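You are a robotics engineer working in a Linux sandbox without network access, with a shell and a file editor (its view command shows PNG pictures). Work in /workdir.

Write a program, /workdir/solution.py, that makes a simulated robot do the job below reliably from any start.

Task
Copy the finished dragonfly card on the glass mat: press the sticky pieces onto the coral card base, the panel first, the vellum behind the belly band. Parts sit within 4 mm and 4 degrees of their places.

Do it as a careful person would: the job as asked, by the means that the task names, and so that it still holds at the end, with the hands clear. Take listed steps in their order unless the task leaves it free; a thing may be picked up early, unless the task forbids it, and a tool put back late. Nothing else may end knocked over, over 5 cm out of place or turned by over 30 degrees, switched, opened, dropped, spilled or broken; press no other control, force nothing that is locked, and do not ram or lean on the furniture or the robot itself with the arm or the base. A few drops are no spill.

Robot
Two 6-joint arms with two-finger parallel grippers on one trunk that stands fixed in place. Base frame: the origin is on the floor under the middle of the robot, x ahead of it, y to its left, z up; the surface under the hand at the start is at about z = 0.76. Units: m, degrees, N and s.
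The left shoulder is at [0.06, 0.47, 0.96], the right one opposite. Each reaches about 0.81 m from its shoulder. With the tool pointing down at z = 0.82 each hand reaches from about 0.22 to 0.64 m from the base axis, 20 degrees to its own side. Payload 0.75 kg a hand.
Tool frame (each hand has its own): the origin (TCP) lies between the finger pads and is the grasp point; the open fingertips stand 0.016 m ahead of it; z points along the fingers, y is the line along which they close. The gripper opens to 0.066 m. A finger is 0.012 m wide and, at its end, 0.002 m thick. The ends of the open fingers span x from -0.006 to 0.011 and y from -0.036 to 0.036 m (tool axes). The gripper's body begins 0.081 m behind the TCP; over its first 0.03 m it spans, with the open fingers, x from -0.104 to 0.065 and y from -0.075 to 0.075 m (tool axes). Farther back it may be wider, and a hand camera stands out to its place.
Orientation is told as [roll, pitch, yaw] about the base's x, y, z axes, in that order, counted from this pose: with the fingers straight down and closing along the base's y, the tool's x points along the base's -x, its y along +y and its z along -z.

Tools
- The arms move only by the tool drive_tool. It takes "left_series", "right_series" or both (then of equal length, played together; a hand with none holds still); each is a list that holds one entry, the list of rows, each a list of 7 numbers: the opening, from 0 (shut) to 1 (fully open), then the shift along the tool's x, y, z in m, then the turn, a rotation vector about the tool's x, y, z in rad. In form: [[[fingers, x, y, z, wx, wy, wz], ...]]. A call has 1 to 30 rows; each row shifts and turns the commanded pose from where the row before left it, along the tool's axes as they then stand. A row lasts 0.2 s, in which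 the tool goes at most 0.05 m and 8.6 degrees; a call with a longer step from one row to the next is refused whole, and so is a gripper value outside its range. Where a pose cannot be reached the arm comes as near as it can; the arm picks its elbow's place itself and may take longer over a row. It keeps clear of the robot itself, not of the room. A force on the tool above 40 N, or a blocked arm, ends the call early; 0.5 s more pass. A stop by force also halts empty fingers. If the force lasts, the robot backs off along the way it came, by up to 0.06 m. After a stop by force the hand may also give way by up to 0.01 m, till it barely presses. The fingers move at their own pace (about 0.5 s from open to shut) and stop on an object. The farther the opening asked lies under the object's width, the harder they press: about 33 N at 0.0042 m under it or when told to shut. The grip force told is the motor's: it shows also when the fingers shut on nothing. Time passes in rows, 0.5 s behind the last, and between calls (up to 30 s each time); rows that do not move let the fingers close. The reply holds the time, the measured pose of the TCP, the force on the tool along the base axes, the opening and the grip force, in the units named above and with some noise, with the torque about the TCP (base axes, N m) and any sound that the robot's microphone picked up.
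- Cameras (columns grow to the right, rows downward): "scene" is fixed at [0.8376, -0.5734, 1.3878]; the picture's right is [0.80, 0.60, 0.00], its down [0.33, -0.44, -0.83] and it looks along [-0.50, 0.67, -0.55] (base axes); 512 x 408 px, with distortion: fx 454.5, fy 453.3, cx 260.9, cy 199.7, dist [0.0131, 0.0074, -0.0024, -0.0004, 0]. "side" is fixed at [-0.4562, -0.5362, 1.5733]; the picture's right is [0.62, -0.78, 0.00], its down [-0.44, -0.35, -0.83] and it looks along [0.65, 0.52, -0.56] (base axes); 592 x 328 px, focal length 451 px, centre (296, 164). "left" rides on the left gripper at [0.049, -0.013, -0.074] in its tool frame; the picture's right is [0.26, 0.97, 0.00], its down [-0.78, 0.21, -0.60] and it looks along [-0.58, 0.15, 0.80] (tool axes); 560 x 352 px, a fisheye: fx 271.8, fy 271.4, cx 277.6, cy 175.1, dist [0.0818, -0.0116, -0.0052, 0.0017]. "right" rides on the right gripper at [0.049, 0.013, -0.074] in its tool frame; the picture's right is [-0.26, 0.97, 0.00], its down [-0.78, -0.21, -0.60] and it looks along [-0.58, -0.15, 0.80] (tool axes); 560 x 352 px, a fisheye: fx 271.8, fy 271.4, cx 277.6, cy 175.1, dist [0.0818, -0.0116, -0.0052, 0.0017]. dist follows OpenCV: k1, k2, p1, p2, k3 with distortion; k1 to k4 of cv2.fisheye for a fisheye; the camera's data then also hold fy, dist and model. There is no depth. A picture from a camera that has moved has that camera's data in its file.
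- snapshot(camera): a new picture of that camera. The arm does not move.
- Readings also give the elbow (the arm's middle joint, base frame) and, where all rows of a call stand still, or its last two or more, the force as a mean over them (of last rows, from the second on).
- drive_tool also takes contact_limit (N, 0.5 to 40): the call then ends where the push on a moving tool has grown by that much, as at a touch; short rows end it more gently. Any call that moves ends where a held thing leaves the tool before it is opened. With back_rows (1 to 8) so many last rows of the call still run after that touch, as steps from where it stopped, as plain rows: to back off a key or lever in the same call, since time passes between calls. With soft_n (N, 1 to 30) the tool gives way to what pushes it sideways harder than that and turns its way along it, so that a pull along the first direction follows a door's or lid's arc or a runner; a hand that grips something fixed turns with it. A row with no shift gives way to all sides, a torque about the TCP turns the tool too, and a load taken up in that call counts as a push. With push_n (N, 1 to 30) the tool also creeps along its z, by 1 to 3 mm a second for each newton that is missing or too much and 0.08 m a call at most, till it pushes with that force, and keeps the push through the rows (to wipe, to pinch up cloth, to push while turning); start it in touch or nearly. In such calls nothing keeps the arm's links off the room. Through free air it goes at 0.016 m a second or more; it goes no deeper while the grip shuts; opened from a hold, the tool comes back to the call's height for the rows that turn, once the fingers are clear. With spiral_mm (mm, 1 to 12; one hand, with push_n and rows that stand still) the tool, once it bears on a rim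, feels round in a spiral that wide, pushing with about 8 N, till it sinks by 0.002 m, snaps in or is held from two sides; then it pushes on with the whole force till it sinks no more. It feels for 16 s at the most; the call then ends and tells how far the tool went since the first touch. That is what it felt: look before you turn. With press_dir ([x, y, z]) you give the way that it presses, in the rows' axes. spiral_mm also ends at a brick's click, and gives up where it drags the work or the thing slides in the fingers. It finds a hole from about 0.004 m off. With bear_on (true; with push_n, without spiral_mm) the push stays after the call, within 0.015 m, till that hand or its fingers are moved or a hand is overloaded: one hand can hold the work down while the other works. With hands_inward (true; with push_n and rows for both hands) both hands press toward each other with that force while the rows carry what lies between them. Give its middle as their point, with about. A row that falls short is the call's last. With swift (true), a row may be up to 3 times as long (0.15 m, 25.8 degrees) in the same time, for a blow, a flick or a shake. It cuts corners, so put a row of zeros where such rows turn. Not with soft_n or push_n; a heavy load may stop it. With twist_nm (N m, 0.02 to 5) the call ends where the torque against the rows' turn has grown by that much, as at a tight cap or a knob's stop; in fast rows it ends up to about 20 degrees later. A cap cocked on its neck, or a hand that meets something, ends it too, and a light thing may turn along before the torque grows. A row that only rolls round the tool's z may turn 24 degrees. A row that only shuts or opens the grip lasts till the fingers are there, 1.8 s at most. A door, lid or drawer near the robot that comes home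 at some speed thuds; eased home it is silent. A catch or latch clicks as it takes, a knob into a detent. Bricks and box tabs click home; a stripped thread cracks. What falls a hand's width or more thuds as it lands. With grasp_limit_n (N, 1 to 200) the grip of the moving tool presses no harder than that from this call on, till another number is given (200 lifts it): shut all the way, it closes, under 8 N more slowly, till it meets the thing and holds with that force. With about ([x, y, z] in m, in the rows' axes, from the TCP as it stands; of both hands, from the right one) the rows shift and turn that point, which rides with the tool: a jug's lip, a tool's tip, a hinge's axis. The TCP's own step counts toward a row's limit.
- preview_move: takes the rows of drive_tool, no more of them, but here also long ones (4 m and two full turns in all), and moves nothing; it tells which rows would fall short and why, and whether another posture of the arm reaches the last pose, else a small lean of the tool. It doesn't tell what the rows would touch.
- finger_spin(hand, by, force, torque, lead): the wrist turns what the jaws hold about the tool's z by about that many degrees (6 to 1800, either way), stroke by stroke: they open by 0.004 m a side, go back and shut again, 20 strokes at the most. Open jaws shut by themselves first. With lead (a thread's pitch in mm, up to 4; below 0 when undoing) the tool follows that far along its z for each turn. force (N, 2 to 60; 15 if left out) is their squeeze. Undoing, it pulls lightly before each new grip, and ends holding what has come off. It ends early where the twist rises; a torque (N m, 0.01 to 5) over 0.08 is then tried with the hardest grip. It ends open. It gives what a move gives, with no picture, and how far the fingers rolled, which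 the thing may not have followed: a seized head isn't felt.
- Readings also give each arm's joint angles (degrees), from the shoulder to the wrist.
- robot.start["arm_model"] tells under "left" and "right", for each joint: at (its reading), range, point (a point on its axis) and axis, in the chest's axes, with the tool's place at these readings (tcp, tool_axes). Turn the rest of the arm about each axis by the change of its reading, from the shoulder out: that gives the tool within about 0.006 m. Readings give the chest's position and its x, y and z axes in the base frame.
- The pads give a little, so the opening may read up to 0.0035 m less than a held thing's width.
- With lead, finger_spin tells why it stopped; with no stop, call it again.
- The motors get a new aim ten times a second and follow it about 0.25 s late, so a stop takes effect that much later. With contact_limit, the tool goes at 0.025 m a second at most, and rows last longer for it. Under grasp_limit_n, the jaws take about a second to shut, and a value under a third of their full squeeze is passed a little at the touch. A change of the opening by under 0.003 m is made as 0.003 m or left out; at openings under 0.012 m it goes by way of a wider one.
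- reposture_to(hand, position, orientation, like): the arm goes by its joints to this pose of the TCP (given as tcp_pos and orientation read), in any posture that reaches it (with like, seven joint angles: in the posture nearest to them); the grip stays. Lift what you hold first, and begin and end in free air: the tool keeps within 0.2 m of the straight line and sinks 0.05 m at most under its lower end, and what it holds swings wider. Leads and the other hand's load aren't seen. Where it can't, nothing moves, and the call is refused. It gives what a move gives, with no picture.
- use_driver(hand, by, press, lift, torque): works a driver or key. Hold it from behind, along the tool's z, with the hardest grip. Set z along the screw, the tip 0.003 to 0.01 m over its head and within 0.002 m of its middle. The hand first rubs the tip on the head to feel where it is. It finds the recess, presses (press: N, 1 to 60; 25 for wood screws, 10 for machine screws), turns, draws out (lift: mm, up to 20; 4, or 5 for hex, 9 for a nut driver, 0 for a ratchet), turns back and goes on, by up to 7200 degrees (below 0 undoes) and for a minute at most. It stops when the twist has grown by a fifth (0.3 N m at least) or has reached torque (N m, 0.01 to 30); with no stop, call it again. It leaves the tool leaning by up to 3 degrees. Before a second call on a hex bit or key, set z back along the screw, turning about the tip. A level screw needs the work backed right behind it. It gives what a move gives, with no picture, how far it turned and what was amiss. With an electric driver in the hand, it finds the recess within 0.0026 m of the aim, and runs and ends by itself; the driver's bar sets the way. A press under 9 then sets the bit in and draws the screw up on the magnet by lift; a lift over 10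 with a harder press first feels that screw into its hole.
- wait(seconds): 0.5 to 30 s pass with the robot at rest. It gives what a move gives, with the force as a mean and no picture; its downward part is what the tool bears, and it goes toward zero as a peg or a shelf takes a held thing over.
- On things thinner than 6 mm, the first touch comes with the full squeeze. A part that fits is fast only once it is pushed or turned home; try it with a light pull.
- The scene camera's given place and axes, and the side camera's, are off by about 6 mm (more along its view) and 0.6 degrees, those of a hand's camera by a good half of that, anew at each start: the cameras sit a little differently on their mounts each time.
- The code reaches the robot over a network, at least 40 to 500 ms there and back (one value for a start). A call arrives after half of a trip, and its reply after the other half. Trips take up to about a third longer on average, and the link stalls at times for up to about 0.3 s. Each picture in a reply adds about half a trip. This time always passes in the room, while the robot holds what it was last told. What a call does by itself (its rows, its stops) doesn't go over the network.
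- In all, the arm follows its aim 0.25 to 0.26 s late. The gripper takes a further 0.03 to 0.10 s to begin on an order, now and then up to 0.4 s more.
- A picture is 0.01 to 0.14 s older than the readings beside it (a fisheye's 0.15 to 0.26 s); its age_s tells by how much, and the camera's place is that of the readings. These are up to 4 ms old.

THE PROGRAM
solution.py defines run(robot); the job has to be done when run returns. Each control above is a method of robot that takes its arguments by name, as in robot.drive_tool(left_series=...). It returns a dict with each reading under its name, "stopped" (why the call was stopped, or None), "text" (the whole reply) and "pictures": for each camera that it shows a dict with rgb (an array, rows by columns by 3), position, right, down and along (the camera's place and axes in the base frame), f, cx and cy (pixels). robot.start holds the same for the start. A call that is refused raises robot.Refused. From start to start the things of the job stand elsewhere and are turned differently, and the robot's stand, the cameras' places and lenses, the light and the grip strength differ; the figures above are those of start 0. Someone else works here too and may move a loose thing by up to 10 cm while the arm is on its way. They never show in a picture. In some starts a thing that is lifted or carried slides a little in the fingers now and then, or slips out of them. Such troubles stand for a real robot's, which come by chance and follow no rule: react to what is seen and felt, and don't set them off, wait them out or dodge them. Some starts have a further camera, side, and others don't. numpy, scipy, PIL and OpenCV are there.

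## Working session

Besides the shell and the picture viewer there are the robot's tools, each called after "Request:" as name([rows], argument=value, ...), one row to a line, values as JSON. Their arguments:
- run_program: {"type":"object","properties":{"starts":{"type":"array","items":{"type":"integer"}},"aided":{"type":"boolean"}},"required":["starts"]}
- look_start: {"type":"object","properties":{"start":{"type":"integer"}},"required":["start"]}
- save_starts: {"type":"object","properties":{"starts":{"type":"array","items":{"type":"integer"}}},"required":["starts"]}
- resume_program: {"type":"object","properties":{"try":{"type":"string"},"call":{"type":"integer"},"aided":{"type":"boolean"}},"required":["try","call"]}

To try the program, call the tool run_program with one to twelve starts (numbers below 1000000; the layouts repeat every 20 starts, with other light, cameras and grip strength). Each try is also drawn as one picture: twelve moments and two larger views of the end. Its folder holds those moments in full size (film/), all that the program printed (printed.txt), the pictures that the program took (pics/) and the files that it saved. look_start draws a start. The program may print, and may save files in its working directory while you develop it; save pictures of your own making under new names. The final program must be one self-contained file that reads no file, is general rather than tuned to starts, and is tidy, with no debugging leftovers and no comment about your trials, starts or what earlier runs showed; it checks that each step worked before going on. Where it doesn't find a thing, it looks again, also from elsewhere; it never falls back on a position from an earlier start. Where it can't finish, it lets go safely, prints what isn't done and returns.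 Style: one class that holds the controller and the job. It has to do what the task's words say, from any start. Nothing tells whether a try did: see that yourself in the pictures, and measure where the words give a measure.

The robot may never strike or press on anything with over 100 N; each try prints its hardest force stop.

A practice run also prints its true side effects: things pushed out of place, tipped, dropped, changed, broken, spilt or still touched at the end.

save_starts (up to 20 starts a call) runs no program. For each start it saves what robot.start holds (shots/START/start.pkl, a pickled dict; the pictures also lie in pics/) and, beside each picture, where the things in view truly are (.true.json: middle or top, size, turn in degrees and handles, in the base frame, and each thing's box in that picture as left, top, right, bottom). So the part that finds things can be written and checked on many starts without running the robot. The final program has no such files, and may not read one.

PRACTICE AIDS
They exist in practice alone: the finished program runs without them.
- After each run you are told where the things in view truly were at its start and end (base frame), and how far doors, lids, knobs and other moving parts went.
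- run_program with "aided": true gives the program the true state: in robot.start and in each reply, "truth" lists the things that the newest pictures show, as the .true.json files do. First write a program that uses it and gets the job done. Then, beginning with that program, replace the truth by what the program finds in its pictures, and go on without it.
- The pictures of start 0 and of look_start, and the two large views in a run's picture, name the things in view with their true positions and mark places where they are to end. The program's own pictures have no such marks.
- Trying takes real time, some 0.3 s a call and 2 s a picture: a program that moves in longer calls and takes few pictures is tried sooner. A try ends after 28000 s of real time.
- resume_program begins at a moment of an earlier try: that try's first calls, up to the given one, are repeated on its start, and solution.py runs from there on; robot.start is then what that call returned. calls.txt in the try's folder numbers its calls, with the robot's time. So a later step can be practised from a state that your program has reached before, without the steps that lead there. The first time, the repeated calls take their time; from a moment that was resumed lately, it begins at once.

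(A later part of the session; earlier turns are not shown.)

View /workdir/v/a.png

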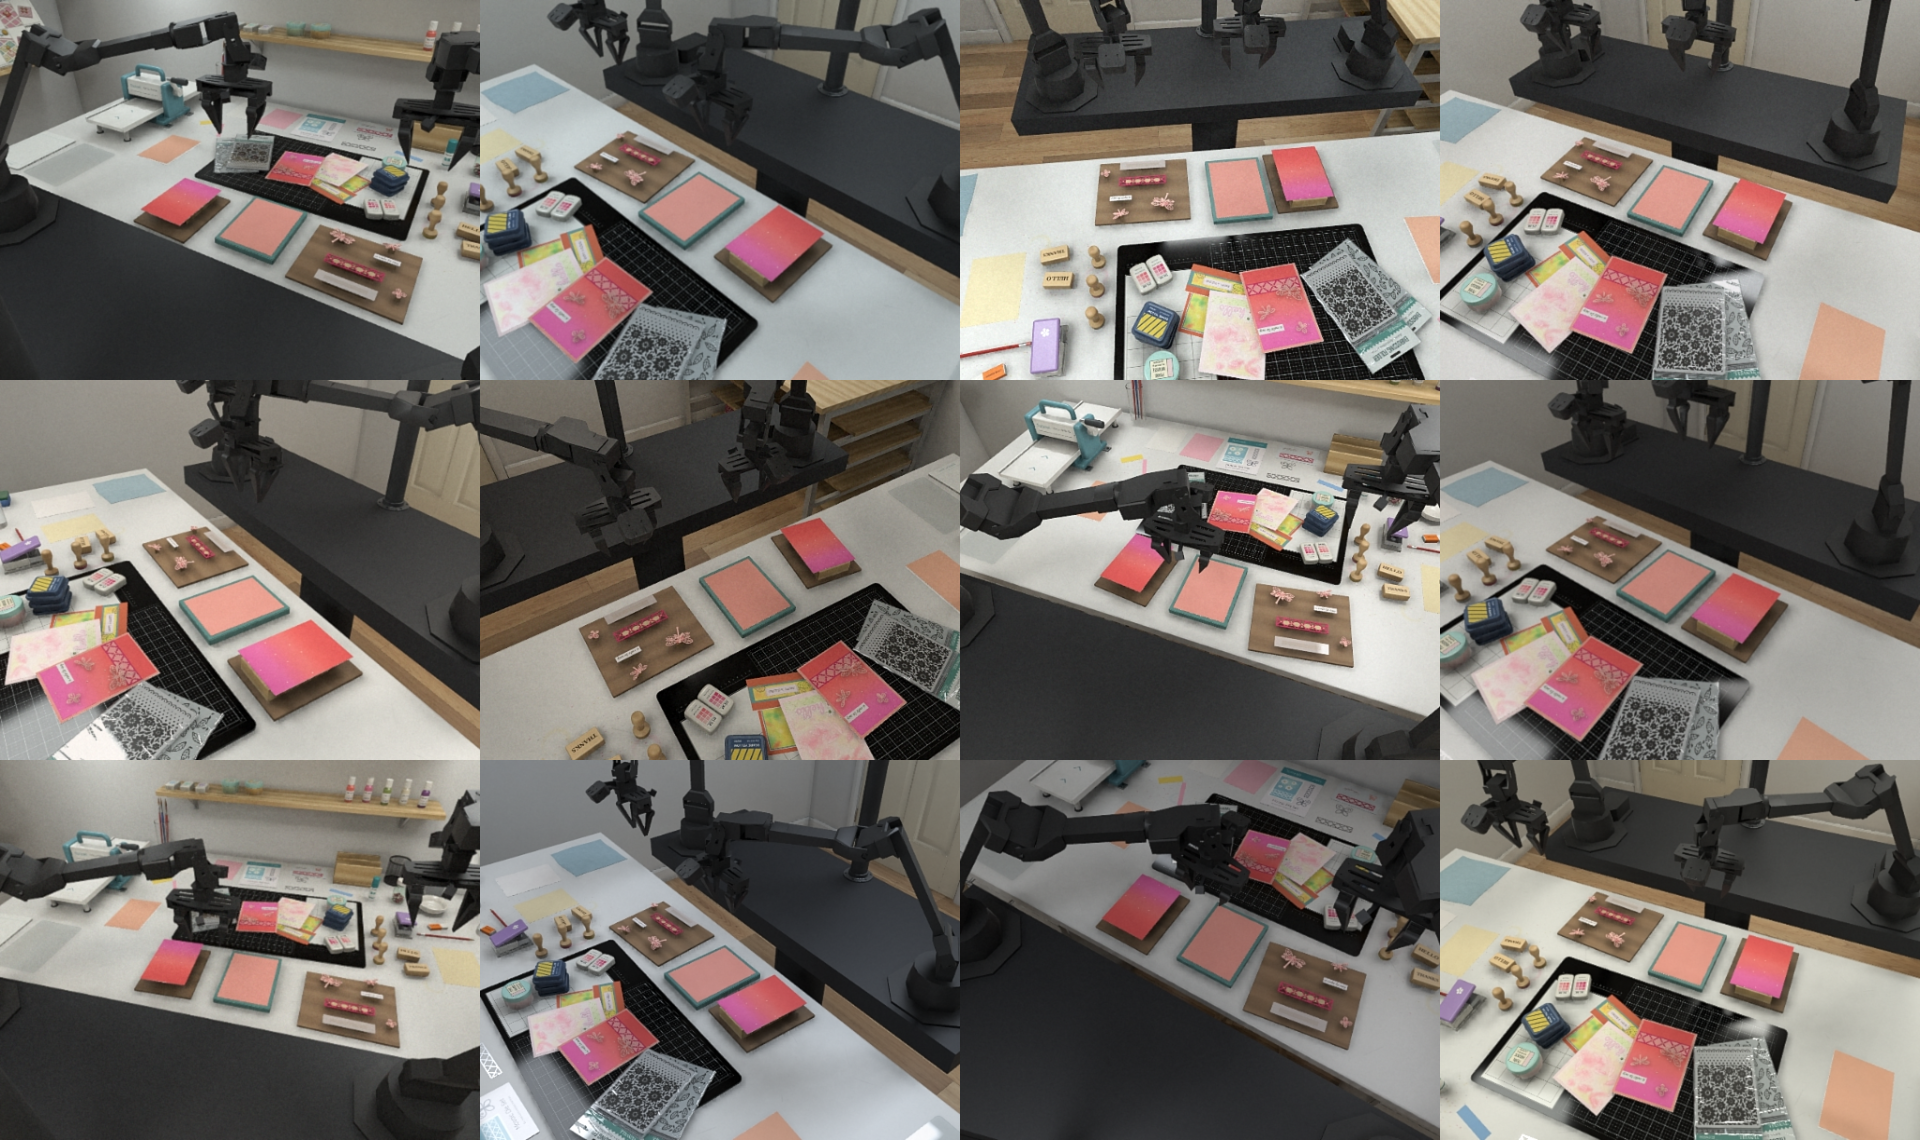

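```bash
cd /workdir; cat > lib.py <<'E'
import numpy as np, cv2, pickle, json, glob
def camR(p): return np.array([p['right'],p['down'],p['along']],float)
def proj_cam(p,X):
    X=np.asarray(X,float)
    z=X[...,2]
    fy=p.get('fy',p['f']); d=p.get('dist')
    if p.get('model')=='fisheye':
        r=np.hypot(X[...,0],X[...,1])+1e-12
        th=np.arctan2(r,z); t2=th*th
        td=th*(1+t2*(d[0]+t2*(d[1]+t2*(d[2]+t2*d[3]))))
        x=X[...,0]/r*td; y=X[...,1]/r*td
    else:
        x=X[...,0]/z; y=X[...,1]/z
        if d is not None:
            r2=x*x+y*y; k=1+r2*(d[0]+r2*(d[1]+r2*d[4]))
            x,y=x*k+2*d[2]*x*y+d[3]*(r2+2*x*x), y*k+d[2]*(r2+2*y*y)+2*d[3]*x*y
    return np.stack([p['f']*x+p['cx'],fy*y+p['cy']],-1)
def proj(p,W): return proj_cam(p,(np.asarray(W,float)-np.asarray(p['position']))@camR(p).T)
def rect(p,c,yaw,w,h,res,z):
    # picture: right = local -y , up = local +x  (as seen by the robot), yaw = turn of local x
    nx,ny=int(w/res),int(h/res)
    u,v=np.meshgrid((np.arange(nx)-nx/2+.5)*res,(np.arange(ny)-ny/2+.5)*res)
    lx,ly=-v,-u
    a=np.radians(yaw)
    W=np.stack([c[0]+lx*np.cos(a)-ly*np.sin(a),c[1]+lx*np.sin(a)+ly*np.cos(a),np.full_like(u,z)],-1)
    q=proj(p,W).astype(np.float32)
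    return cv2.remap(p['rgb'],q[...,0],q[...,1],cv2.INTER_CUBIC)
def start(s): return pickle.load(open(f'/workdir/shots/{s}/start.pkl','rb'))
def truth(s):
    T={}
    for f in glob.glob(f'/workdir/shots/{s}/pics/*.true.json'):
        for t in json.load(open(f))['things']: T[t['name']]=t
    return T
def save(n,im): cv2.imwrite(n,np.ascontiguousarray(im[...,::-1]) if im.ndim==3 else im)
def tile(ims,n):
    h=max(i.shape[0] for i in ims); w=max(i.shape[1] for i in ims)
    ims=[np.pad(i if i.ndim==3 else np.dstack([i]*3),((0,h-i.shape[0]),(0,w-i.shape[1]),(0,0))) for i in ims]
    while len(ims)%n: ims.append(np.zeros_like(ims[0]))
    return np.vstack([np.hstack(ims[i:i+n]) for i in range(0,len(ims),n)])
E
python3 -c "
from lib import *
ims=[]
for s in range(20):
    d=start(s);T=truth(s)
    b=T['coral card base']['centre']
    im=rect(d['pictures']['scene'],[b[0]+.31,b[1]+.057],7,.22,.26,.0007,.771)
    cv2.putText(im,str(s),(5,20),0,.7,(255,255,0),2)
    ims.append(im)
save('v/a.png',tile(ims,5))
"
```

```text
(no output)
```

View /workdir/v/a.png

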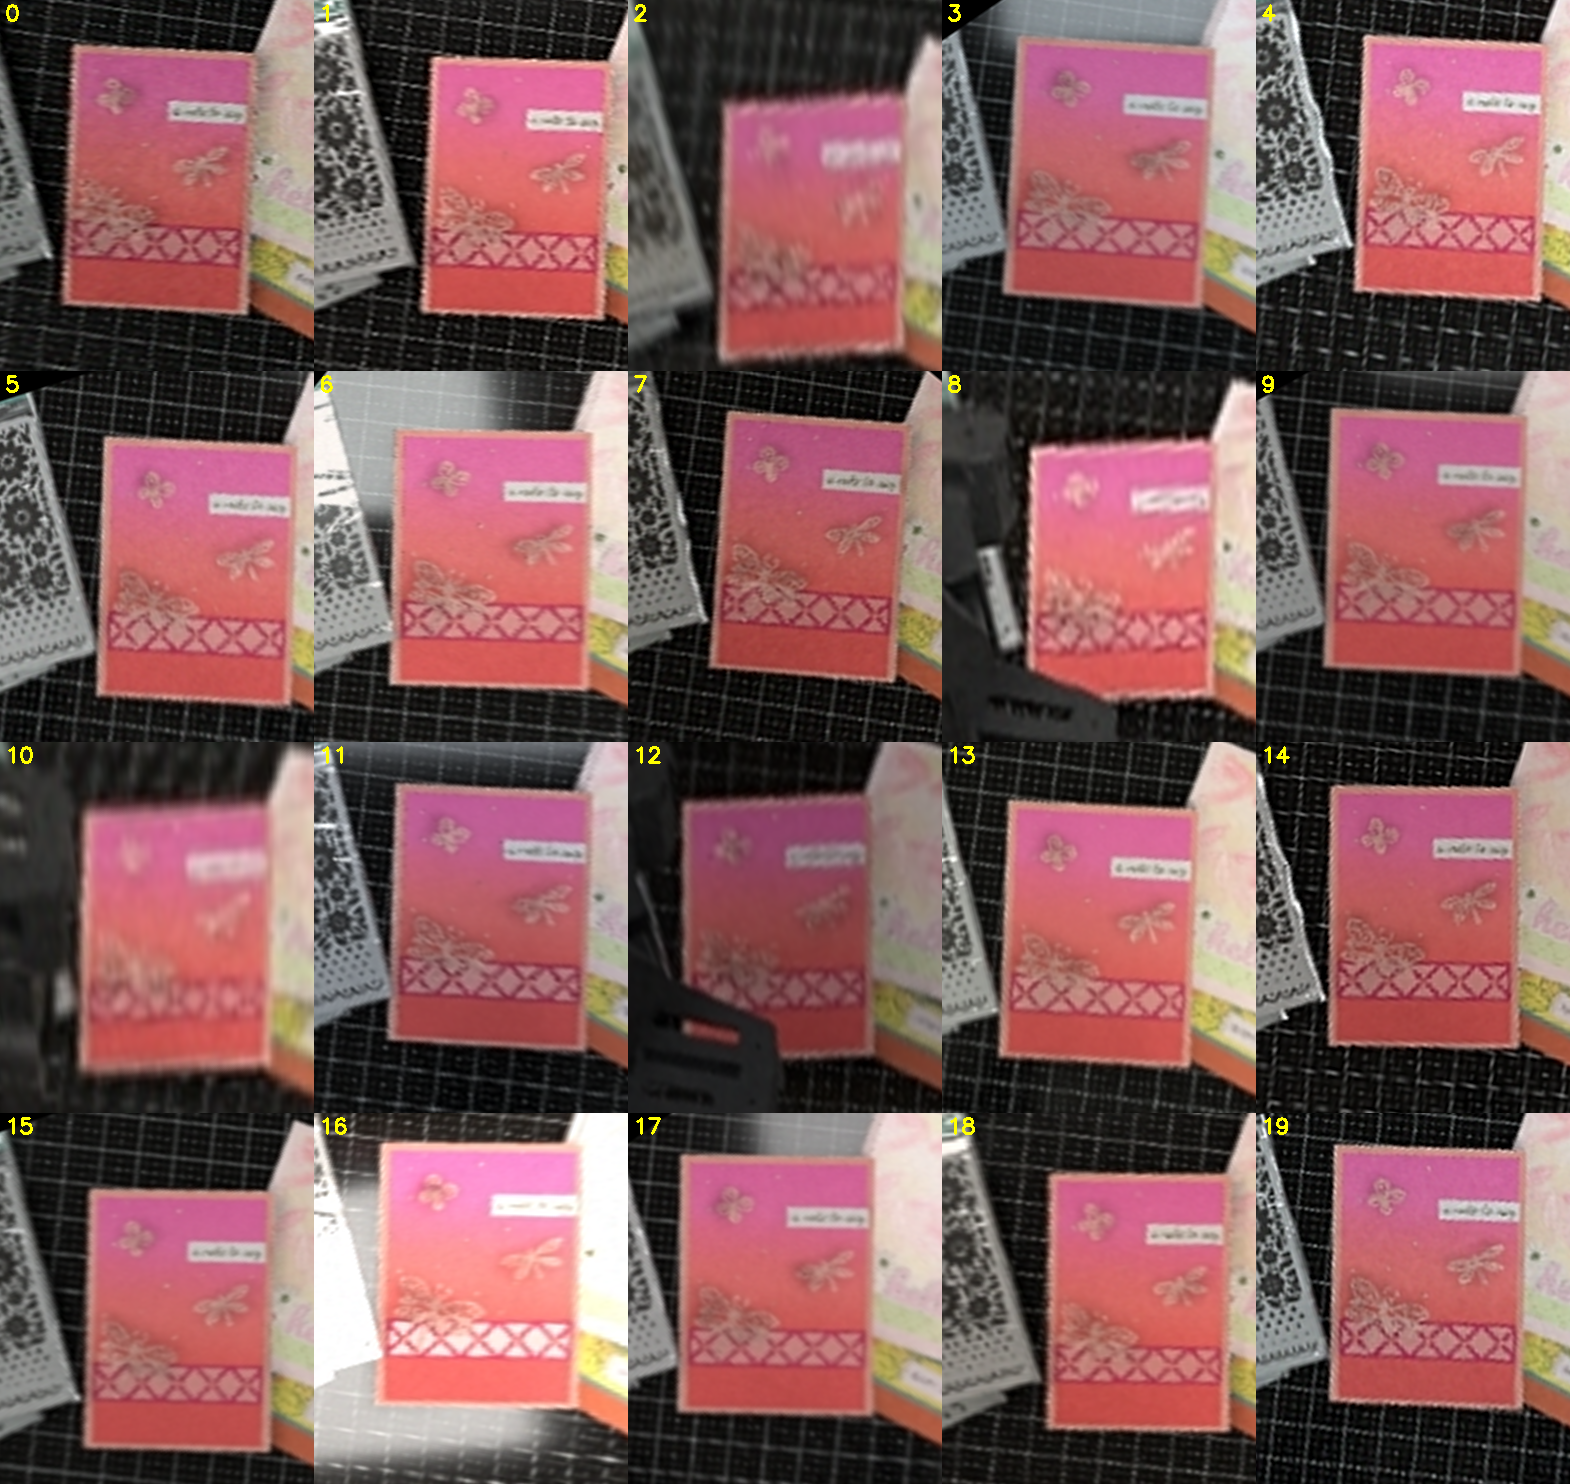

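```bash
cd /workdir; cat > dev_head.py <<'E'
import numpy as np, cv2, pickle, time
from scipy.spatial.transform import Rotation as Rot
R0=np.diag([-1.,1.,-1.])
def rpy2R(o): return Rot.from_euler('xyz',o,degrees=True).as_matrix()@R0
def R2rpy(R): return Rot.from_matrix(R@R0.T).as_euler('xyz',degrees=True)
class Dev:
    def __init__(s,robot):
        s.r=robot; s.last=robot.start; s.log=[]; s.cmd={}; s.grip={}
        for h in ('left','right'):
            s.cmd[h]=s.read(h); s.grip[h]=min(1,s.last[h+'_gripper_width']/0.0659)
    def read(s,h): return np.array(s.last[h+'_tcp_pos'],float),rpy2R(s.last[h+'_orientation'])
    def rec(s,tag,r):
        if 'left_tcp_pos' in r: s.last=r
        s.log.append((tag,{h:(s.cmd[h][0].copy(),s.cmd[h][1].copy()) for h in s.cmd},r)); return r
    def rows(s,h,p,R,g,step=.03,turn=7,still=0):
        p0,Ra=s.cmd[h]; p=np.array(p,float)
        rv=Rot.from_matrix(Ra.T@R).as_rotvec()
        n=int(max(1,np.ceil(np.linalg.norm(p-p0)/step),np.ceil(np.degrees(np.linalg.norm(rv))/turn)))
        rows=[]
        for i in range(n):
            Ri=Ra@Rot.from_rotvec(rv*i/n).as_matrix()
            rows.append([g]+list(map(float,Ri.T@(p-p0)/n))+list(map(float,rv/n)))
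        return rows+[[g,0,0,0,0,0,0]]*still
    def go(s,h,p,o=None,g=None,step=.03,turn=7,still=0,tag='',**kw):
        R=s.cmd[h][1] if o is None else (o if np.ndim(o)==2 else rpy2R(o))
        if g is None: g=s.grip[h]
        rows=s.rows(h,p,R,g,step,turn,still); s.grip[h]=g
        s.cmd[h]=(np.array(p,float),R)
        for i in range(0,len(rows),30):
            t=time.time()
            r=s.rec(tag,s.r.drive_tool(**{h+'_series':[rows[i:i+30]]},**kw))
        print(tag,h,'cmd',np.round(p,4),np.round(R2rpy(R),1),'got',r[h+'_tcp_pos'],r[h+'_orientation'],'F',r[h+'_ft_force'],'w',r[h+'_gripper_width'],r[h+'_grasp_force'],r['stopped'],list(r['pictures']),'t',r['time_s'],'%.1fs'%(time.time()-t))
        return r
    def snap(s,c,tag=''): return s.rec(tag,s.r.snapshot(camera=c))
    def dump(s): pickle.dump(s.log,open('log.pkl','wb'))
E
cat > e1.py <<'E'
def run(robot):
    d=Dev(robot)
    print(robot.start.keys()); print([a for a in dir(robot) if a[0]!='_'])
    r=d.go('right',[.37,-.13,.92],[0,0,0],tag='a'); print(r['text']); print(r.keys())
    r=d.snap('right','a2'); print(r['text']); print(r.keys())
    d.go('right',[.33,-.13,.85],tag='b')
    d.go('right',[.44,-.09,.83],tag='c')
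    d.go('right',[.44,-.19,.83],tag='d')
    d.go('right',[.33,-.22,.83],tag='e')
    d.go('right',[.37,-.30,.86],[0,0,90],tag='f')
    d.go('right',[.37,-.28,.82],[40,0,90],tag='g')
    d.go('left',[.38,.28,.95],[0,0,0],tag='h')
    d.go('left',[.62,.16,.88],[0,0,0],tag='i')
    d.go('left',[.68,.16,.85],[0,-20,0],tag='j')
    d.dump()
E
cat dev_head.py e1.py > solution.py
```

```text
(no output)
```

Request:
run_program(starts=[0], aided=true)

```text
start 0: the program ran to its end; ended at 22 s after 11 calls; force stops 0; side effects: none; picture: runs/003_start0/film.png
truly, at the start (base frame, m): embossed coral panel middle [0.377, 0.284, 0.799], turned -90.0 degrees; vellum strip middle [0.296, -0.127, 0.782], turned -95.0 degrees; pearled belly band middle [0.351, -0.132, 0.783], turned -95.0 degrees; sentiment label middle [0.401, -0.192, 0.783], turned -95.0 degrees; die-cut butterfly middle [0.312, -0.227, 0.784], turned -95.0 degrees; small dragonfly middle [0.45, -0.194, 0.784], turned -95.0 degrees; large dragonfly middle [0.432, -0.088, 0.784], turned -95.0 degrees; topper board middle [0.371, -0.134, 0.771], turned -95.0 degrees; coral card base middle [0.385, 0.1, 0.777], turned -90.0 degrees; card platform middle [0.385, 0.1, 0.769], turned -90.0 degrees; yellow blending tool middle [0.56, -0.255, 0.796], turned -90.0 degrees; pink dye pad lid middle [0.586, -0.105, 0.778], turned -67.0 degrees; pink dye ink pad middle [0.586, -0.105, 0.773], turned -67.0 degrees; coral dye pad lid middle [0.602, -0.143, 0.778], turned -67.0 degrees; panel board middle [0.377, 0.284, 0.779], turned -90.0 degrees; coral dye ink pad middle [0.602, -0.143, 0.773], turned -67.0 degrees
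truly, at the end (base frame, m): embossed coral panel middle [0.377, 0.284, 0.799], turned -90.0 degrees; vellum strip middle [0.296, -0.127, 0.782], turned -95.0 degrees; pearled belly band middle [0.351, -0.132, 0.783], turned -95.0 degrees; sentiment label middle [0.401, -0.192, 0.783], turned -95.0 degrees; die-cut butterfly middle [0.312, -0.227, 0.784], turned -95.0 degrees; small dragonfly middle [0.45, -0.194, 0.784], turned -95.0 degrees; large dragonfly middle [0.432, -0.088, 0.784], turned -95.0 degrees; dragonfly greeting card front middle [0.699, 0.149, 0.771], turned to -0.0 degrees (shut 0.0, open 178.0); dragonfly greeting card middle [0.699, 0.148, 0.769], turned -86.0 degrees; glass craft mat middle [0.696, 0.097, 0.763], turned -91.0 degrees; flower folder flap middle [0.694, 0.304, 0.774], turned to -0.0 degrees (shut 0.0, open 178.0); flower embossing folder middle [0.694, 0.304, 0.772], turned -69.0 degrees; topper board middle [0.371, -0.134, 0.771], turned -95.0 degrees; leaf folder flap middle [0.663, 0.339, 0.769], turned to -0.0 degrees (shut 0.0, open 178.0); orange card flap middle [0.634, 0.026, 0.768], turned to -0.0 degrees (shut 0.0, open 178.0); wooden stamp middle [0.535, -0.355, 0.772], turned -82.0 degrees
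truly, parts that move: orange card flap turns from 0 (shut) to 178 (open) degrees: -0 at the start, -0 to -0 on the way, -0 at the end; dragonfly greeting card front turns from 0 (shut) to 178 (open) degrees: -0 at the start, -0 to -0 on the way, -0 at the end; flower folder flap turns from 0 (shut) to 178 (open) degrees: -0 at the start, -0 to -0 on the way, -0 at the end; leaf folder flap turns from 0 (shut) to 178 (open) degrees: -0 at the start, -0 to -0 on the way, -0 at the end
 0.3, -0.1]
left_ft_force: [-2.3, 2.6, -2.5]
left_wrist_torque: [-0.22, -0.03, 0.0]
left_gripper_width: 0.0659
left_grasp_force: 0.1
left_joint angles: [59.8, 10.3, 0.0, 72.2, -0.1, 98.3, 59.7]
left_elbow: [0.117, 0.373, 1.244]
right_tcp_pos: [0.3696, -0.1293, 0.9288]
right_orientation: [0.4, -0.4, 0.1]
right_ft_force: [0.3, 1.3, 4.1]
right_wrist_torque: [-0.22, 0.13, -0.04]
right_gripper_width: 0.0659
right_grasp_force: 0.2
right_joint angles: [47.7, 22.7, 0.0, 83.8, 0.0, 72.9, 47.6]
right_elbow: [0.1751, -0.344, 1.2139]
right joints allow a turn about the tool's z of: [120.0, -220.0]
chest position: [0.0001, -0.0001, 0.9601]
chest axes: [[1.0, 0.0, 0.0], [0.0, 1.0, 0.0], [0.0, 0.0, 1.0]]
dict_keys(['stopped', 'text', 'time_s', 'left_tcp_pos', 'left_orientation', 'left_ft_force', 'left_wrist_torque', 'left_gripper_width', 'left_grasp_force', 'left_joint angles', 'left_elbow', 'right_tcp_pos', 'right_orientation', 'right_ft_force', 'right_wrist_torque', 'right_gripper_width', 'right_grasp_force', 'right_joint angles', 'right_elbow', "right joints allow a turn about the tool's z of", 'chest position', 'chest axes', 'truth', 'pictures'])
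taken
dict_keys(['stopped', 'text', 'taken', 'truth', 'pictures'])
b right cmd [ 0.33 -0.13  0.85] [0. 0. 0.] got [0.3333, -0.1294, 0.859] [0.5, -0.4, 0.1] F [0.3, 0.8, 4.6] w 0.0659 0.1 None [] t 3.9 0.9s
c right cmd [ 0.44 -0.09  0.83] [0. 0. 0.] got [0.4386, -0.0905, 0.8354] [0.1, -0.1, 0.1] F [-10.6, -11.0, 0.0] w 0.0659 0.0 None [] t 5.7 0.9s
d right cmd [ 0.44 -0.19  0.83] [0. 0. 0.] got [0.4379, -0.188, 0.8179] [-1.0, 1.6, 0.1] F [10.5, 8.0, -3.2] w 0.0659 0.0 None [] t 7.4 1.1s
e right cmd [ 0.33 -0.22  0.83] [0. 0. 0.] got [0.3317, -0.2199, 0.8231] [-0.8, 1.0, 0.1] F [8.2, 5.9, -4.7] w 0.0659 0.0 None [] t 9.2 0.9s
f right cmd [ 0.37 -0.3   0.86] [ 0.  0. 90.] got [0.3681, -0.297, 0.8524] [1.2, 0.3, 89.8] F [5.2, 4.4, -6.8] w 0.0659 0.0 None [] t 12.8 1.8s
g right cmd [ 0.37 -0.28  0.82] [40.  0. 90.] got [0.3707, -0.2774, 0.8232] [39.4, -0.4, 90.2] F [-10.3, -4.8, 1.6] w 0.0659 0.1 None [] t 15.0 1.4s
h left cmd [0.38 0.28 0.95] [0. 0. 0.] got [0.3813, 0.2768, 0.9558] [-0.9, -0.4, 0.1] F [2.9, -1.9, 5.8] w 0.0659 0.1 None [] t 17.7 1.3s
i left cmd [0.62 0.16 0.88] [0. 0. 0.] got [0.5727, 0.182, 0.8884] [-0.1, 1.2, 0.0] F [-2.5, -0.7, -0.8] w 0.0659 0.2 None [] t 20.5 1.4s
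j left cmd [0.68 0.16 0.85] [  0. -20.   0.] got [0.6306, 0.1848, 0.8469] [0.1, -18.0, 0.1] F [4.2, -2.4, -0.4] w 0.0659 0.1 None [] t 22.2 1.1s
```

```bash
cd /workdir; ls -R runs/003_start0 | head -40; cat runs/003_start0/calls.txt | cut -c1-200; head -c 2500 runs/003_start0/printed.txt
```

```text
runs/003_start0:
calls.txt
film
film.png
log.pkl
pics
printed.txt
solution.py

runs/003_start0/film:
00_0s.png
01_0s.png
02_6s.png
03_6s.png
04_6s.png
05_13s.png
06_13s.png
07_21s.png
08_21s.png
09_21s.png
10_22s.png
11_22s.png

runs/003_start0/pics:
000_left.json
000_left.png
000_right.json
000_right.png
000_scene.json
000_scene.png
000_side.json
000_side.png
002_right.json
002_right.png
1 1.6 s drive_tool
2 2.1 s snapshot
3 3.9 s drive_tool
4 5.7 s drive_tool
5 7.4 s drive_tool
6 9.2 s drive_tool
7 12.8 s drive_tool
8 15.0 s drive_tool
9 17.7 s drive_tool
10 20.5 s drive_tool
11 22.2 s drive_tool
dict_keys(['stopped', 'text', 'time_s', 'left_tcp_pos', 'left_orientation', 'left_ft_force', 'left_wrist_torque', 'left_gripper_width', 'left_grasp_force', 'left_joint angles', 'left_elbow', 'right_tcp_pos', 'right_orientation', 'right_ft_force', 'right_wrist_torque', 'right_gripper_width', 'right_grasp_force', 'right_joint angles', 'right_elbow', 'chest position', 'chest axes', 'truth', 'pictures', 'arm_model'])
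['Refused', 'start']
a right cmd [ 0.37 -0.13  0.92] [0. 0. 0.] got [0.3696, -0.1293, 0.9288] [0.4, -0.4, 0.1] F [0.3, 1.3, 4.1] w 0.0659 0.2 None [] t 1.6 0.9s
time_s: 1.6
left_tcp_pos: [0.265, 0.1185, 1.0837]
left_orientation: [0.8, 0.3, -0.1]
left_ft_force: [-2.3, 2.6, -2.5]
left_wrist_torque: [-0.22, -0.03, 0.0]
left_gripper_width: 0.0659
left_grasp_force: 0.1
left_joint angles: [59.8, 10.3, 0.0, 72.2, -0.1, 98.3, 59.7]
left_elbow: [0.117, 0.373, 1.244]
right_tcp_pos: [0.3696, -0.1293, 0.9288]
right_orientation: [0.4, -0.4, 0.1]
right_ft_force: [0.3, 1.3, 4.1]
right_wrist_torque: [-0.22, 0.13, -0.04]
right_gripper_width: 0.0659
right_grasp_force: 0.2
right_joint angles: [47.7, 22.7, 0.0, 83.8, 0.0, 72.9, 47.6]
right_elbow: [0.1751, -0.344, 1.2139]
right joints allow a turn about the tool's z of: [120.0, -220.0]
chest position: [0.0001, -0.0001, 0.9601]
chest axes: [[1.0, 0.0, 0.0], [0.0, 1.0, 0.0], [0.0, 0.0, 1.0]]
dict_keys(['stopped', 'text', 'time_s', 'left_tcp_pos', 'left_orientation', 'left_ft_force', 'left_wrist_torque', 'left_gripper_width', 'left_grasp_force', 'left_joint angles', 'left_elbow', 'right_tcp_pos', 'right_orientation', 'right_ft_force', 'right_wrist_torque', 'right_gripper_width', 'right_grasp_force', 'right_joint angles', 'right_elbow', "right joints allow a turn about the tool's z of", 'chest position', 'chest axes', 'truth', 'pictures'])
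taken
dict_keys(['stopped', 'text', 'taken', 'truth', 'pictures'])
b right cmd [ 0.33 -0.13  0.85] [0. 0. 0.] got [0.3333, -0.1294, 0.859] [0.5, -0.4, 0.1] F [0.3, 0.8, 4.6] w 0.0659 0.1 None [] t 3.9 0.9s
c right cmd [ 0.44 -0.09  0.83] [0. 0. 0.] got [0.4386, -0.0905, 0.8354] [0.1, -0.1, 0.1] F [-10.6, -11.0, 0.0] w 0.0659 0.0 None [] t 5.7 0.9s
d right cmd [ 0.44 -0.19  0.83] [0. 0. 0.] got [0.4379, -0.188, 0.8179] [-1.0, 1.6, 0.1] F [10.5, 8.0, -3.2] w 0.0659 0.0 None [] t 7.4 1.1s
e right cmd [ 0.33 -0.22  0.83] [0. 0. 0.] got [0.3317, -0.2199, 0.8231] [-0.8, 1.0, 0.1] F [8.2, 5.9, -4.7] w 0.0659 0.0 None [] t 9.2 0.9s
f right cmd [ 0.37 -0.3   0.86] [ 0.  0. 90.] got [0.3681, -0.2
```

View /workdir/runs/003_start0/film.png

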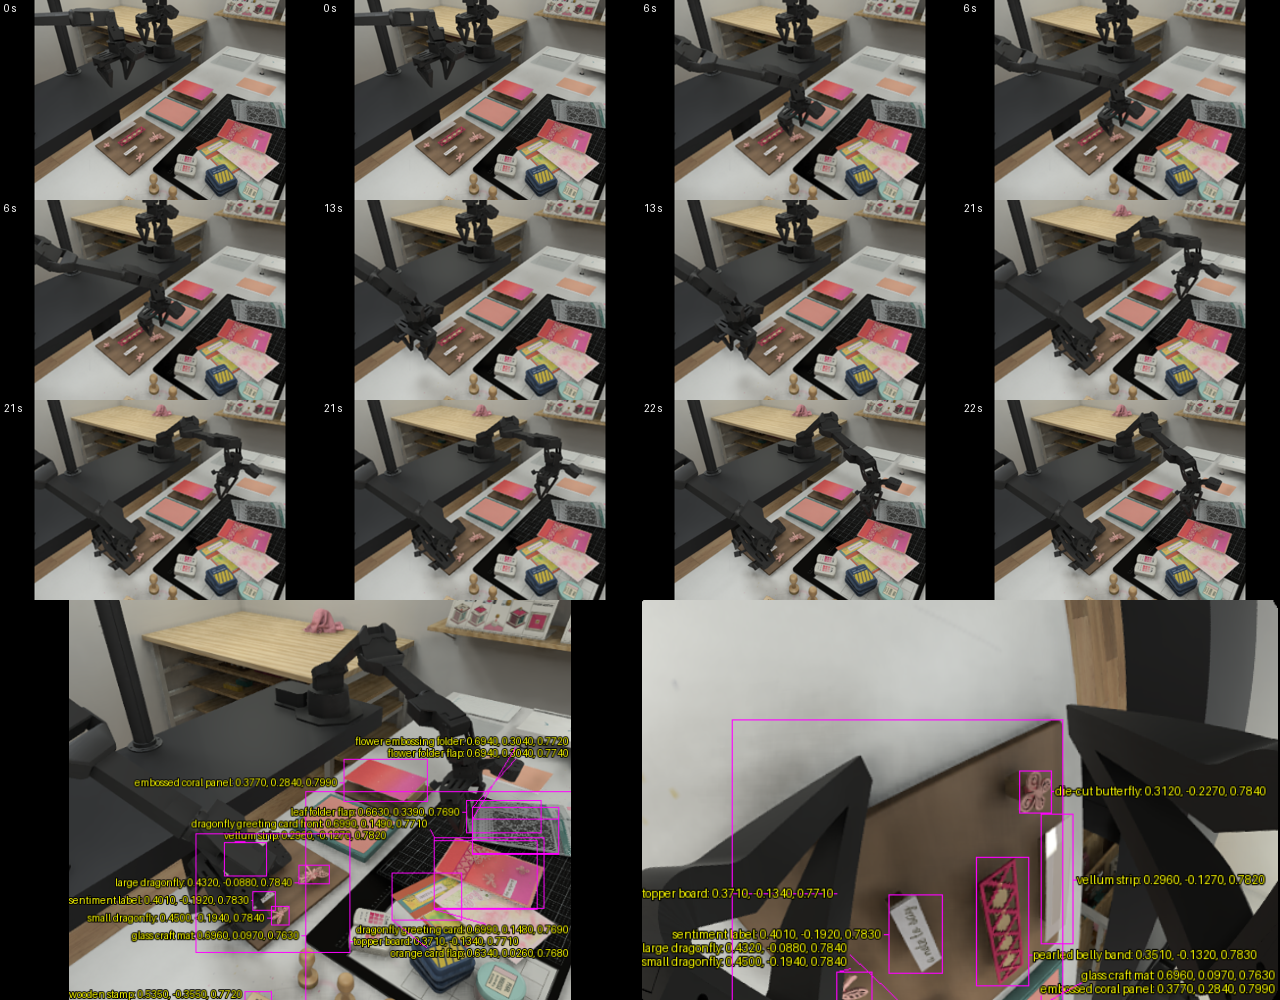

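```bash
cd /workdir; cat > e2.py <<'E'
def run(robot):
    d=Dev(robot)
    def v(h,p,o,tag):
        d.go(h,p,o,tag=tag,still=2); d.snap(h,tag)
    v('right',[.37,-.13,.90],[0,0,0],'a')
    v('right',[.32,-.13,.84],[0,0,0],'b')
    v('right',[.46,-.09,.83],[0,0,0],'c')
    v('right',[.45,-.19,.83],[0,0,0],'d')
    v('right',[.33,-.225,.83],[0,0,0],'e')
    d.go('right',[.37,-.30,.88],[0,0,90])
    v('right',[.37,-.29,.83],[0,-45,90],'f')
    v('right',[.31,-.29,.83],[0,-45,90],'g')
    v('right',[.43,-.27,.83],[0,-45,90],'h')
    d.go('right',[.37,-.30,.95],[0,0,0])
    v('left',[.38,.28,.92],[0,0,0],'i')
    v('left',[.38,.42,.90],[0,0,-90],'j')
    v('left',[.38,.40,.83],[0,-45,-90],'k')
    d.go('left',[.38,.40,.92],[0,0,-45])
    v('left',[.66,.17,.86],[0,-25,-20],'l')
    v('left',[.68,.17,.83],[0,-25,-20],'m')
    d.dump()
E
cat dev_head.py e2.py > solution.py
```

```text
(no output)
```

Request:
run_program(starts=[0], aided=true)

```text
start 0: the program ran to its end; ended at 53 s after 29 calls; force stops 0; side effects: none; picture: runs/004_start0/film.png
truly, at the start (base frame, m): embossed coral panel middle [0.377, 0.284, 0.799], turned -90.0 degrees; vellum strip middle [0.296, -0.127, 0.782], turned -95.0 degrees; pearled belly band middle [0.351, -0.132, 0.783], turned -95.0 degrees; sentiment label middle [0.401, -0.192, 0.783], turned -95.0 degrees; die-cut butterfly middle [0.312, -0.227, 0.784], turned -95.0 degrees; small dragonfly middle [0.45, -0.194, 0.784], turned -95.0 degrees; large dragonfly middle [0.432, -0.088, 0.784], turned -95.0 degrees; topper board middle [0.371, -0.134, 0.771], turned -95.0 degrees; coral card base middle [0.385, 0.1, 0.777], turned -90.0 degrees; card platform middle [0.385, 0.1, 0.769], turned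 -90.0 degrees; yellow blending tool middle [0.56, -0.255, 0.796], turned -90.0 degrees; pink dye pad lid middle [0.586, -0.105, 0.778], turned -67.0 degrees; pink dye ink pad middle [0.586, -0.105, 0.773], turned -67.0 degrees; coral dye pad lid middle [0.602, -0.143, 0.778], turned -67.0 degrees; panel board middle [0.377, 0.284, 0.779], turned -90.0 degrees; coral dye ink pad middle [0.602, -0.143, 0.773], turned -67.0 degrees
truly, at the end (base frame, m): embossed coral panel middle [0.377, 0.284, 0.799], turned -90.0 degrees; vellum strip middle [0.296, -0.127, 0.782], turned -95.0 degrees; pearled belly band middle [0.351, -0.132, 0.783], turned -95.0 degrees; sentiment label middle [0.401, -0.192, 0.783], turned -95.0 degrees; die-cut butterfly middle [0.312, -0.227, 0.784], turned -95.0 degrees; small dragonfly middle [0.45, -0.194, 0.784], turned -95.0 degrees; large dragonfly middle [0.432, -0.088, 0.784], turned -95.0 degrees; dragonfly greeting card front middle [0.699, 0.149, 0.771], turned to -0.0 degrees (shut 0.0, open 178.0); dragonfly greeting card middle [0.699, 0.148, 0.769], turned -86.0 degrees; glass craft mat middle [0.696, 0.097, 0.763], turned -91.0 degrees; flower folder flap middle [0.694, 0.304, 0.774], turned to -0.0 degrees (shut 0.0, open 178.0); flower embossing folder middle [0.694, 0.304, 0.772], turned -69.0 degrees; pale pink greeting card front middle [0.746, 0.043, 0.771], turned to -0.0 degrees (shut 0.0, open 178.0); pale pink greeting card middle [0.746, 0.043, 0.77], turned -105.0 degrees; orange card flap middle [0.634, 0.026, 0.768], turned to -0.0 degrees (shut 0.0, open 178.0); orange greeting card middle [0.676, 0.012, 0.767], turned -112.0 degrees
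truly, parts that move: orange card flap turns from 0 (shut) to 178 (open) degrees: -0 at the start, -0 to -0 on the way, -0 at the end; leaf folder flap turns from 0 (shut) to 178 (open) degrees: -0 at the start, -0 to -0 on the way, -0 at the end; peach card blank front turns from 0 (shut) to 178 (open) degrees: 2.4 at the start, 2.4 to 2.4 on the way, 2.4 at the end; dragonfly greeting card front turns from 0 (shut) to 178 (open) degrees: -0 at the start, -0 to -0 on the way, -0 at the end; flower folder flap turns from 0 (shut) to 178 (open) degrees: -0 at the start, -0 to -0 on the way, -0 at the end; pale pink greeting card front turns from 0 (shut) to 178 (open) degrees: -0 at the start, -0 to -0 on the way, -0 at the end
a right cmd [ 0.37 -0.13  0.9 ] [0. 0. 0.] got [0.3699, -0.1279, 0.9076] [0.5, -0.4, 0.1] F [-0.6, 0.6, 3.9] w 0.0659 0.1 None [] t 2.2 1.1s
b right cmd [ 0.32 -0.13  0.84] [0. 0. 0.] got [0.3224, -0.1288, 0.8468] [0.3, -0.3, 0.1] F [2.6, 2.2, 2.4] w 0.0659 0.0 None [] t 4.9 1.1s
c right cmd [ 0.46 -0.09  0.83] [0. 0. 0.] got [0.4591, -0.0891, 0.8351] [0.1, -0.1, 0.1] F [-13.6, -11.4, 0.5] w 0.0659 0.2 None [] t 8.0 1.5s
d right cmd [ 0.45 -0.19  0.83] [0. 0. 0.] got [0.4472, -0.1893, 0.8169] [-1.0, 1.6, 0.1] F [12.1, 9.2, -4.0] w 0.0659 0.0 None [] t 10.8 1.2s
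e right cmd [ 0.33  -0.225  0.83 ] [0. 0. 0.] got [0.329, -0.2253, 0.8232] [-0.8, 1.1, 0.1] F [7.9, 7.3, -4.1] w 0.0659 0.1 None [] t 13.9 1.3s
 right cmd [ 0.37 -0.3   0.88] [ 0.  0. 90.] got [0.3668, -0.2992, 0.8707] [1.5, 0.2, 89.8] F [0.6, -0.4, -7.4] w 0.0659 0.0 None [] t 18.4 2.1s
f right cmd [ 0.37 -0.29  0.83] [  0. -45.  90.] got [0.374, -0.2863, 0.8354] [-1.4, -45.8, 91.3] F [0.9, 0.6, 3.5] w 0.0659 0.0 None [] t 21.2 1.6s
g right cmd [ 0.31 -0.29  0.83] [  0. -45.  90.] got [0.3105, -0.2859, 0.827] [1.2, -45.8, 89.3] F [8.2, 0.3, -7.3] w 0.0659 0.0 None [] t 23.7 1.0s
h right cmd [ 0.43 -0.27  0.83] [  0. -45.  90.] got [0.4293, -0.2668, 0.8339] [-0.6, -45.8, 90.7] F [-8.7, -0.1, 3.2] w 0.0659 0.0 None [] t 26.8 1.5s
 right cmd [ 0.37 -0.3   0.95] [0. 0. 0.] got [0.3691, -0.3012, 0.9456] [0.3, 0.6, 0.0] F [-3.4, -2.9, -3.9] w 0.0659 0.1 None [] t 31.5 2.1s
i left cmd [0.38 0.28 0.92] [0. 0. 0.] got [0.3817, 0.2784, 0.9252] [-0.7, -0.4, 0.0] F [1.3, -1.6, 4.9] w 0.0659 0.1 None [] t 34.6 1.9s
j left cmd [0.38 0.42 0.9 ] [  0.   0. -90.] got [0.3793, 0.418, 0.8927] [-1.3, -0.7, -89.8] F [11.1, -1.9, -1.6] w 0.0659 0.0 None [] t 39.3 2.1s
k left cmd [0.38 0.4  0.83] [ -0. -45. -90.] got [0.3826, 0.3973, 0.8333] [0.8, -45.5, -90.6] F [-0.1, -0.7, 3.2] w 0.0659 0.1 None [] t 42.8 1.5s
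 left cmd [0.38 0.4  0.92] [  0.   0. -45.] got [0.3774, 0.3992, 0.9137] [-1.5, 0.3, -44.9] F [-3.5, 0.9, -5.4] w 0.0659 0.0 None [] t 46.3 1.5s
l left cmd [0.66 0.17 0.86] [  0. -25. -20.] got [0.6597, 0.171, 0.8602] [-0.9, -24.6, -19.6] F [-24.1, 12.2, -0.1] w 0.0659 0.1 None [] t 50.3 2.2s
m left cmd [0.68 0.17 0.83] [  0. -25. -20.] got [0.6734, 0.1699, 0.8285] [-0.6, -23.6, -19.6] F [-6.9, 3.9, 1.4] w 0.0659 0.0 None [] t 52.4 0.9s
```

```bash
cd /workdir; cat >> lib.py <<'E'
def pics(run):
    L=pickle.load(open(glob.glob(f'/workdir/runs/{run}*/log.pkl')[0],'rb'))
    return [(t,list(r['pictures'].values())[0]) for t,c,r in L if r['pictures']]
def up(im,k): return cv2.resize(im,None,fx=k,fy=k,interpolation=cv2.INTER_CUBIC)
def lab(im,t):
    im=np.ascontiguousarray(im); cv2.putText(im,str(t),(5,20),0,.6,(255,255,0),2); return im
E
python3 -c "
from lib import *
P=pics('004')
save('v/a.png',tile([lab(up(p['rgb'],1.6),t) for t,p in P[:6]],2))
save('v/b.png',tile([lab(up(p['rgb'],1.6),t) for t,p in P[6:12]],2))
"
```

```text
(no output)
```

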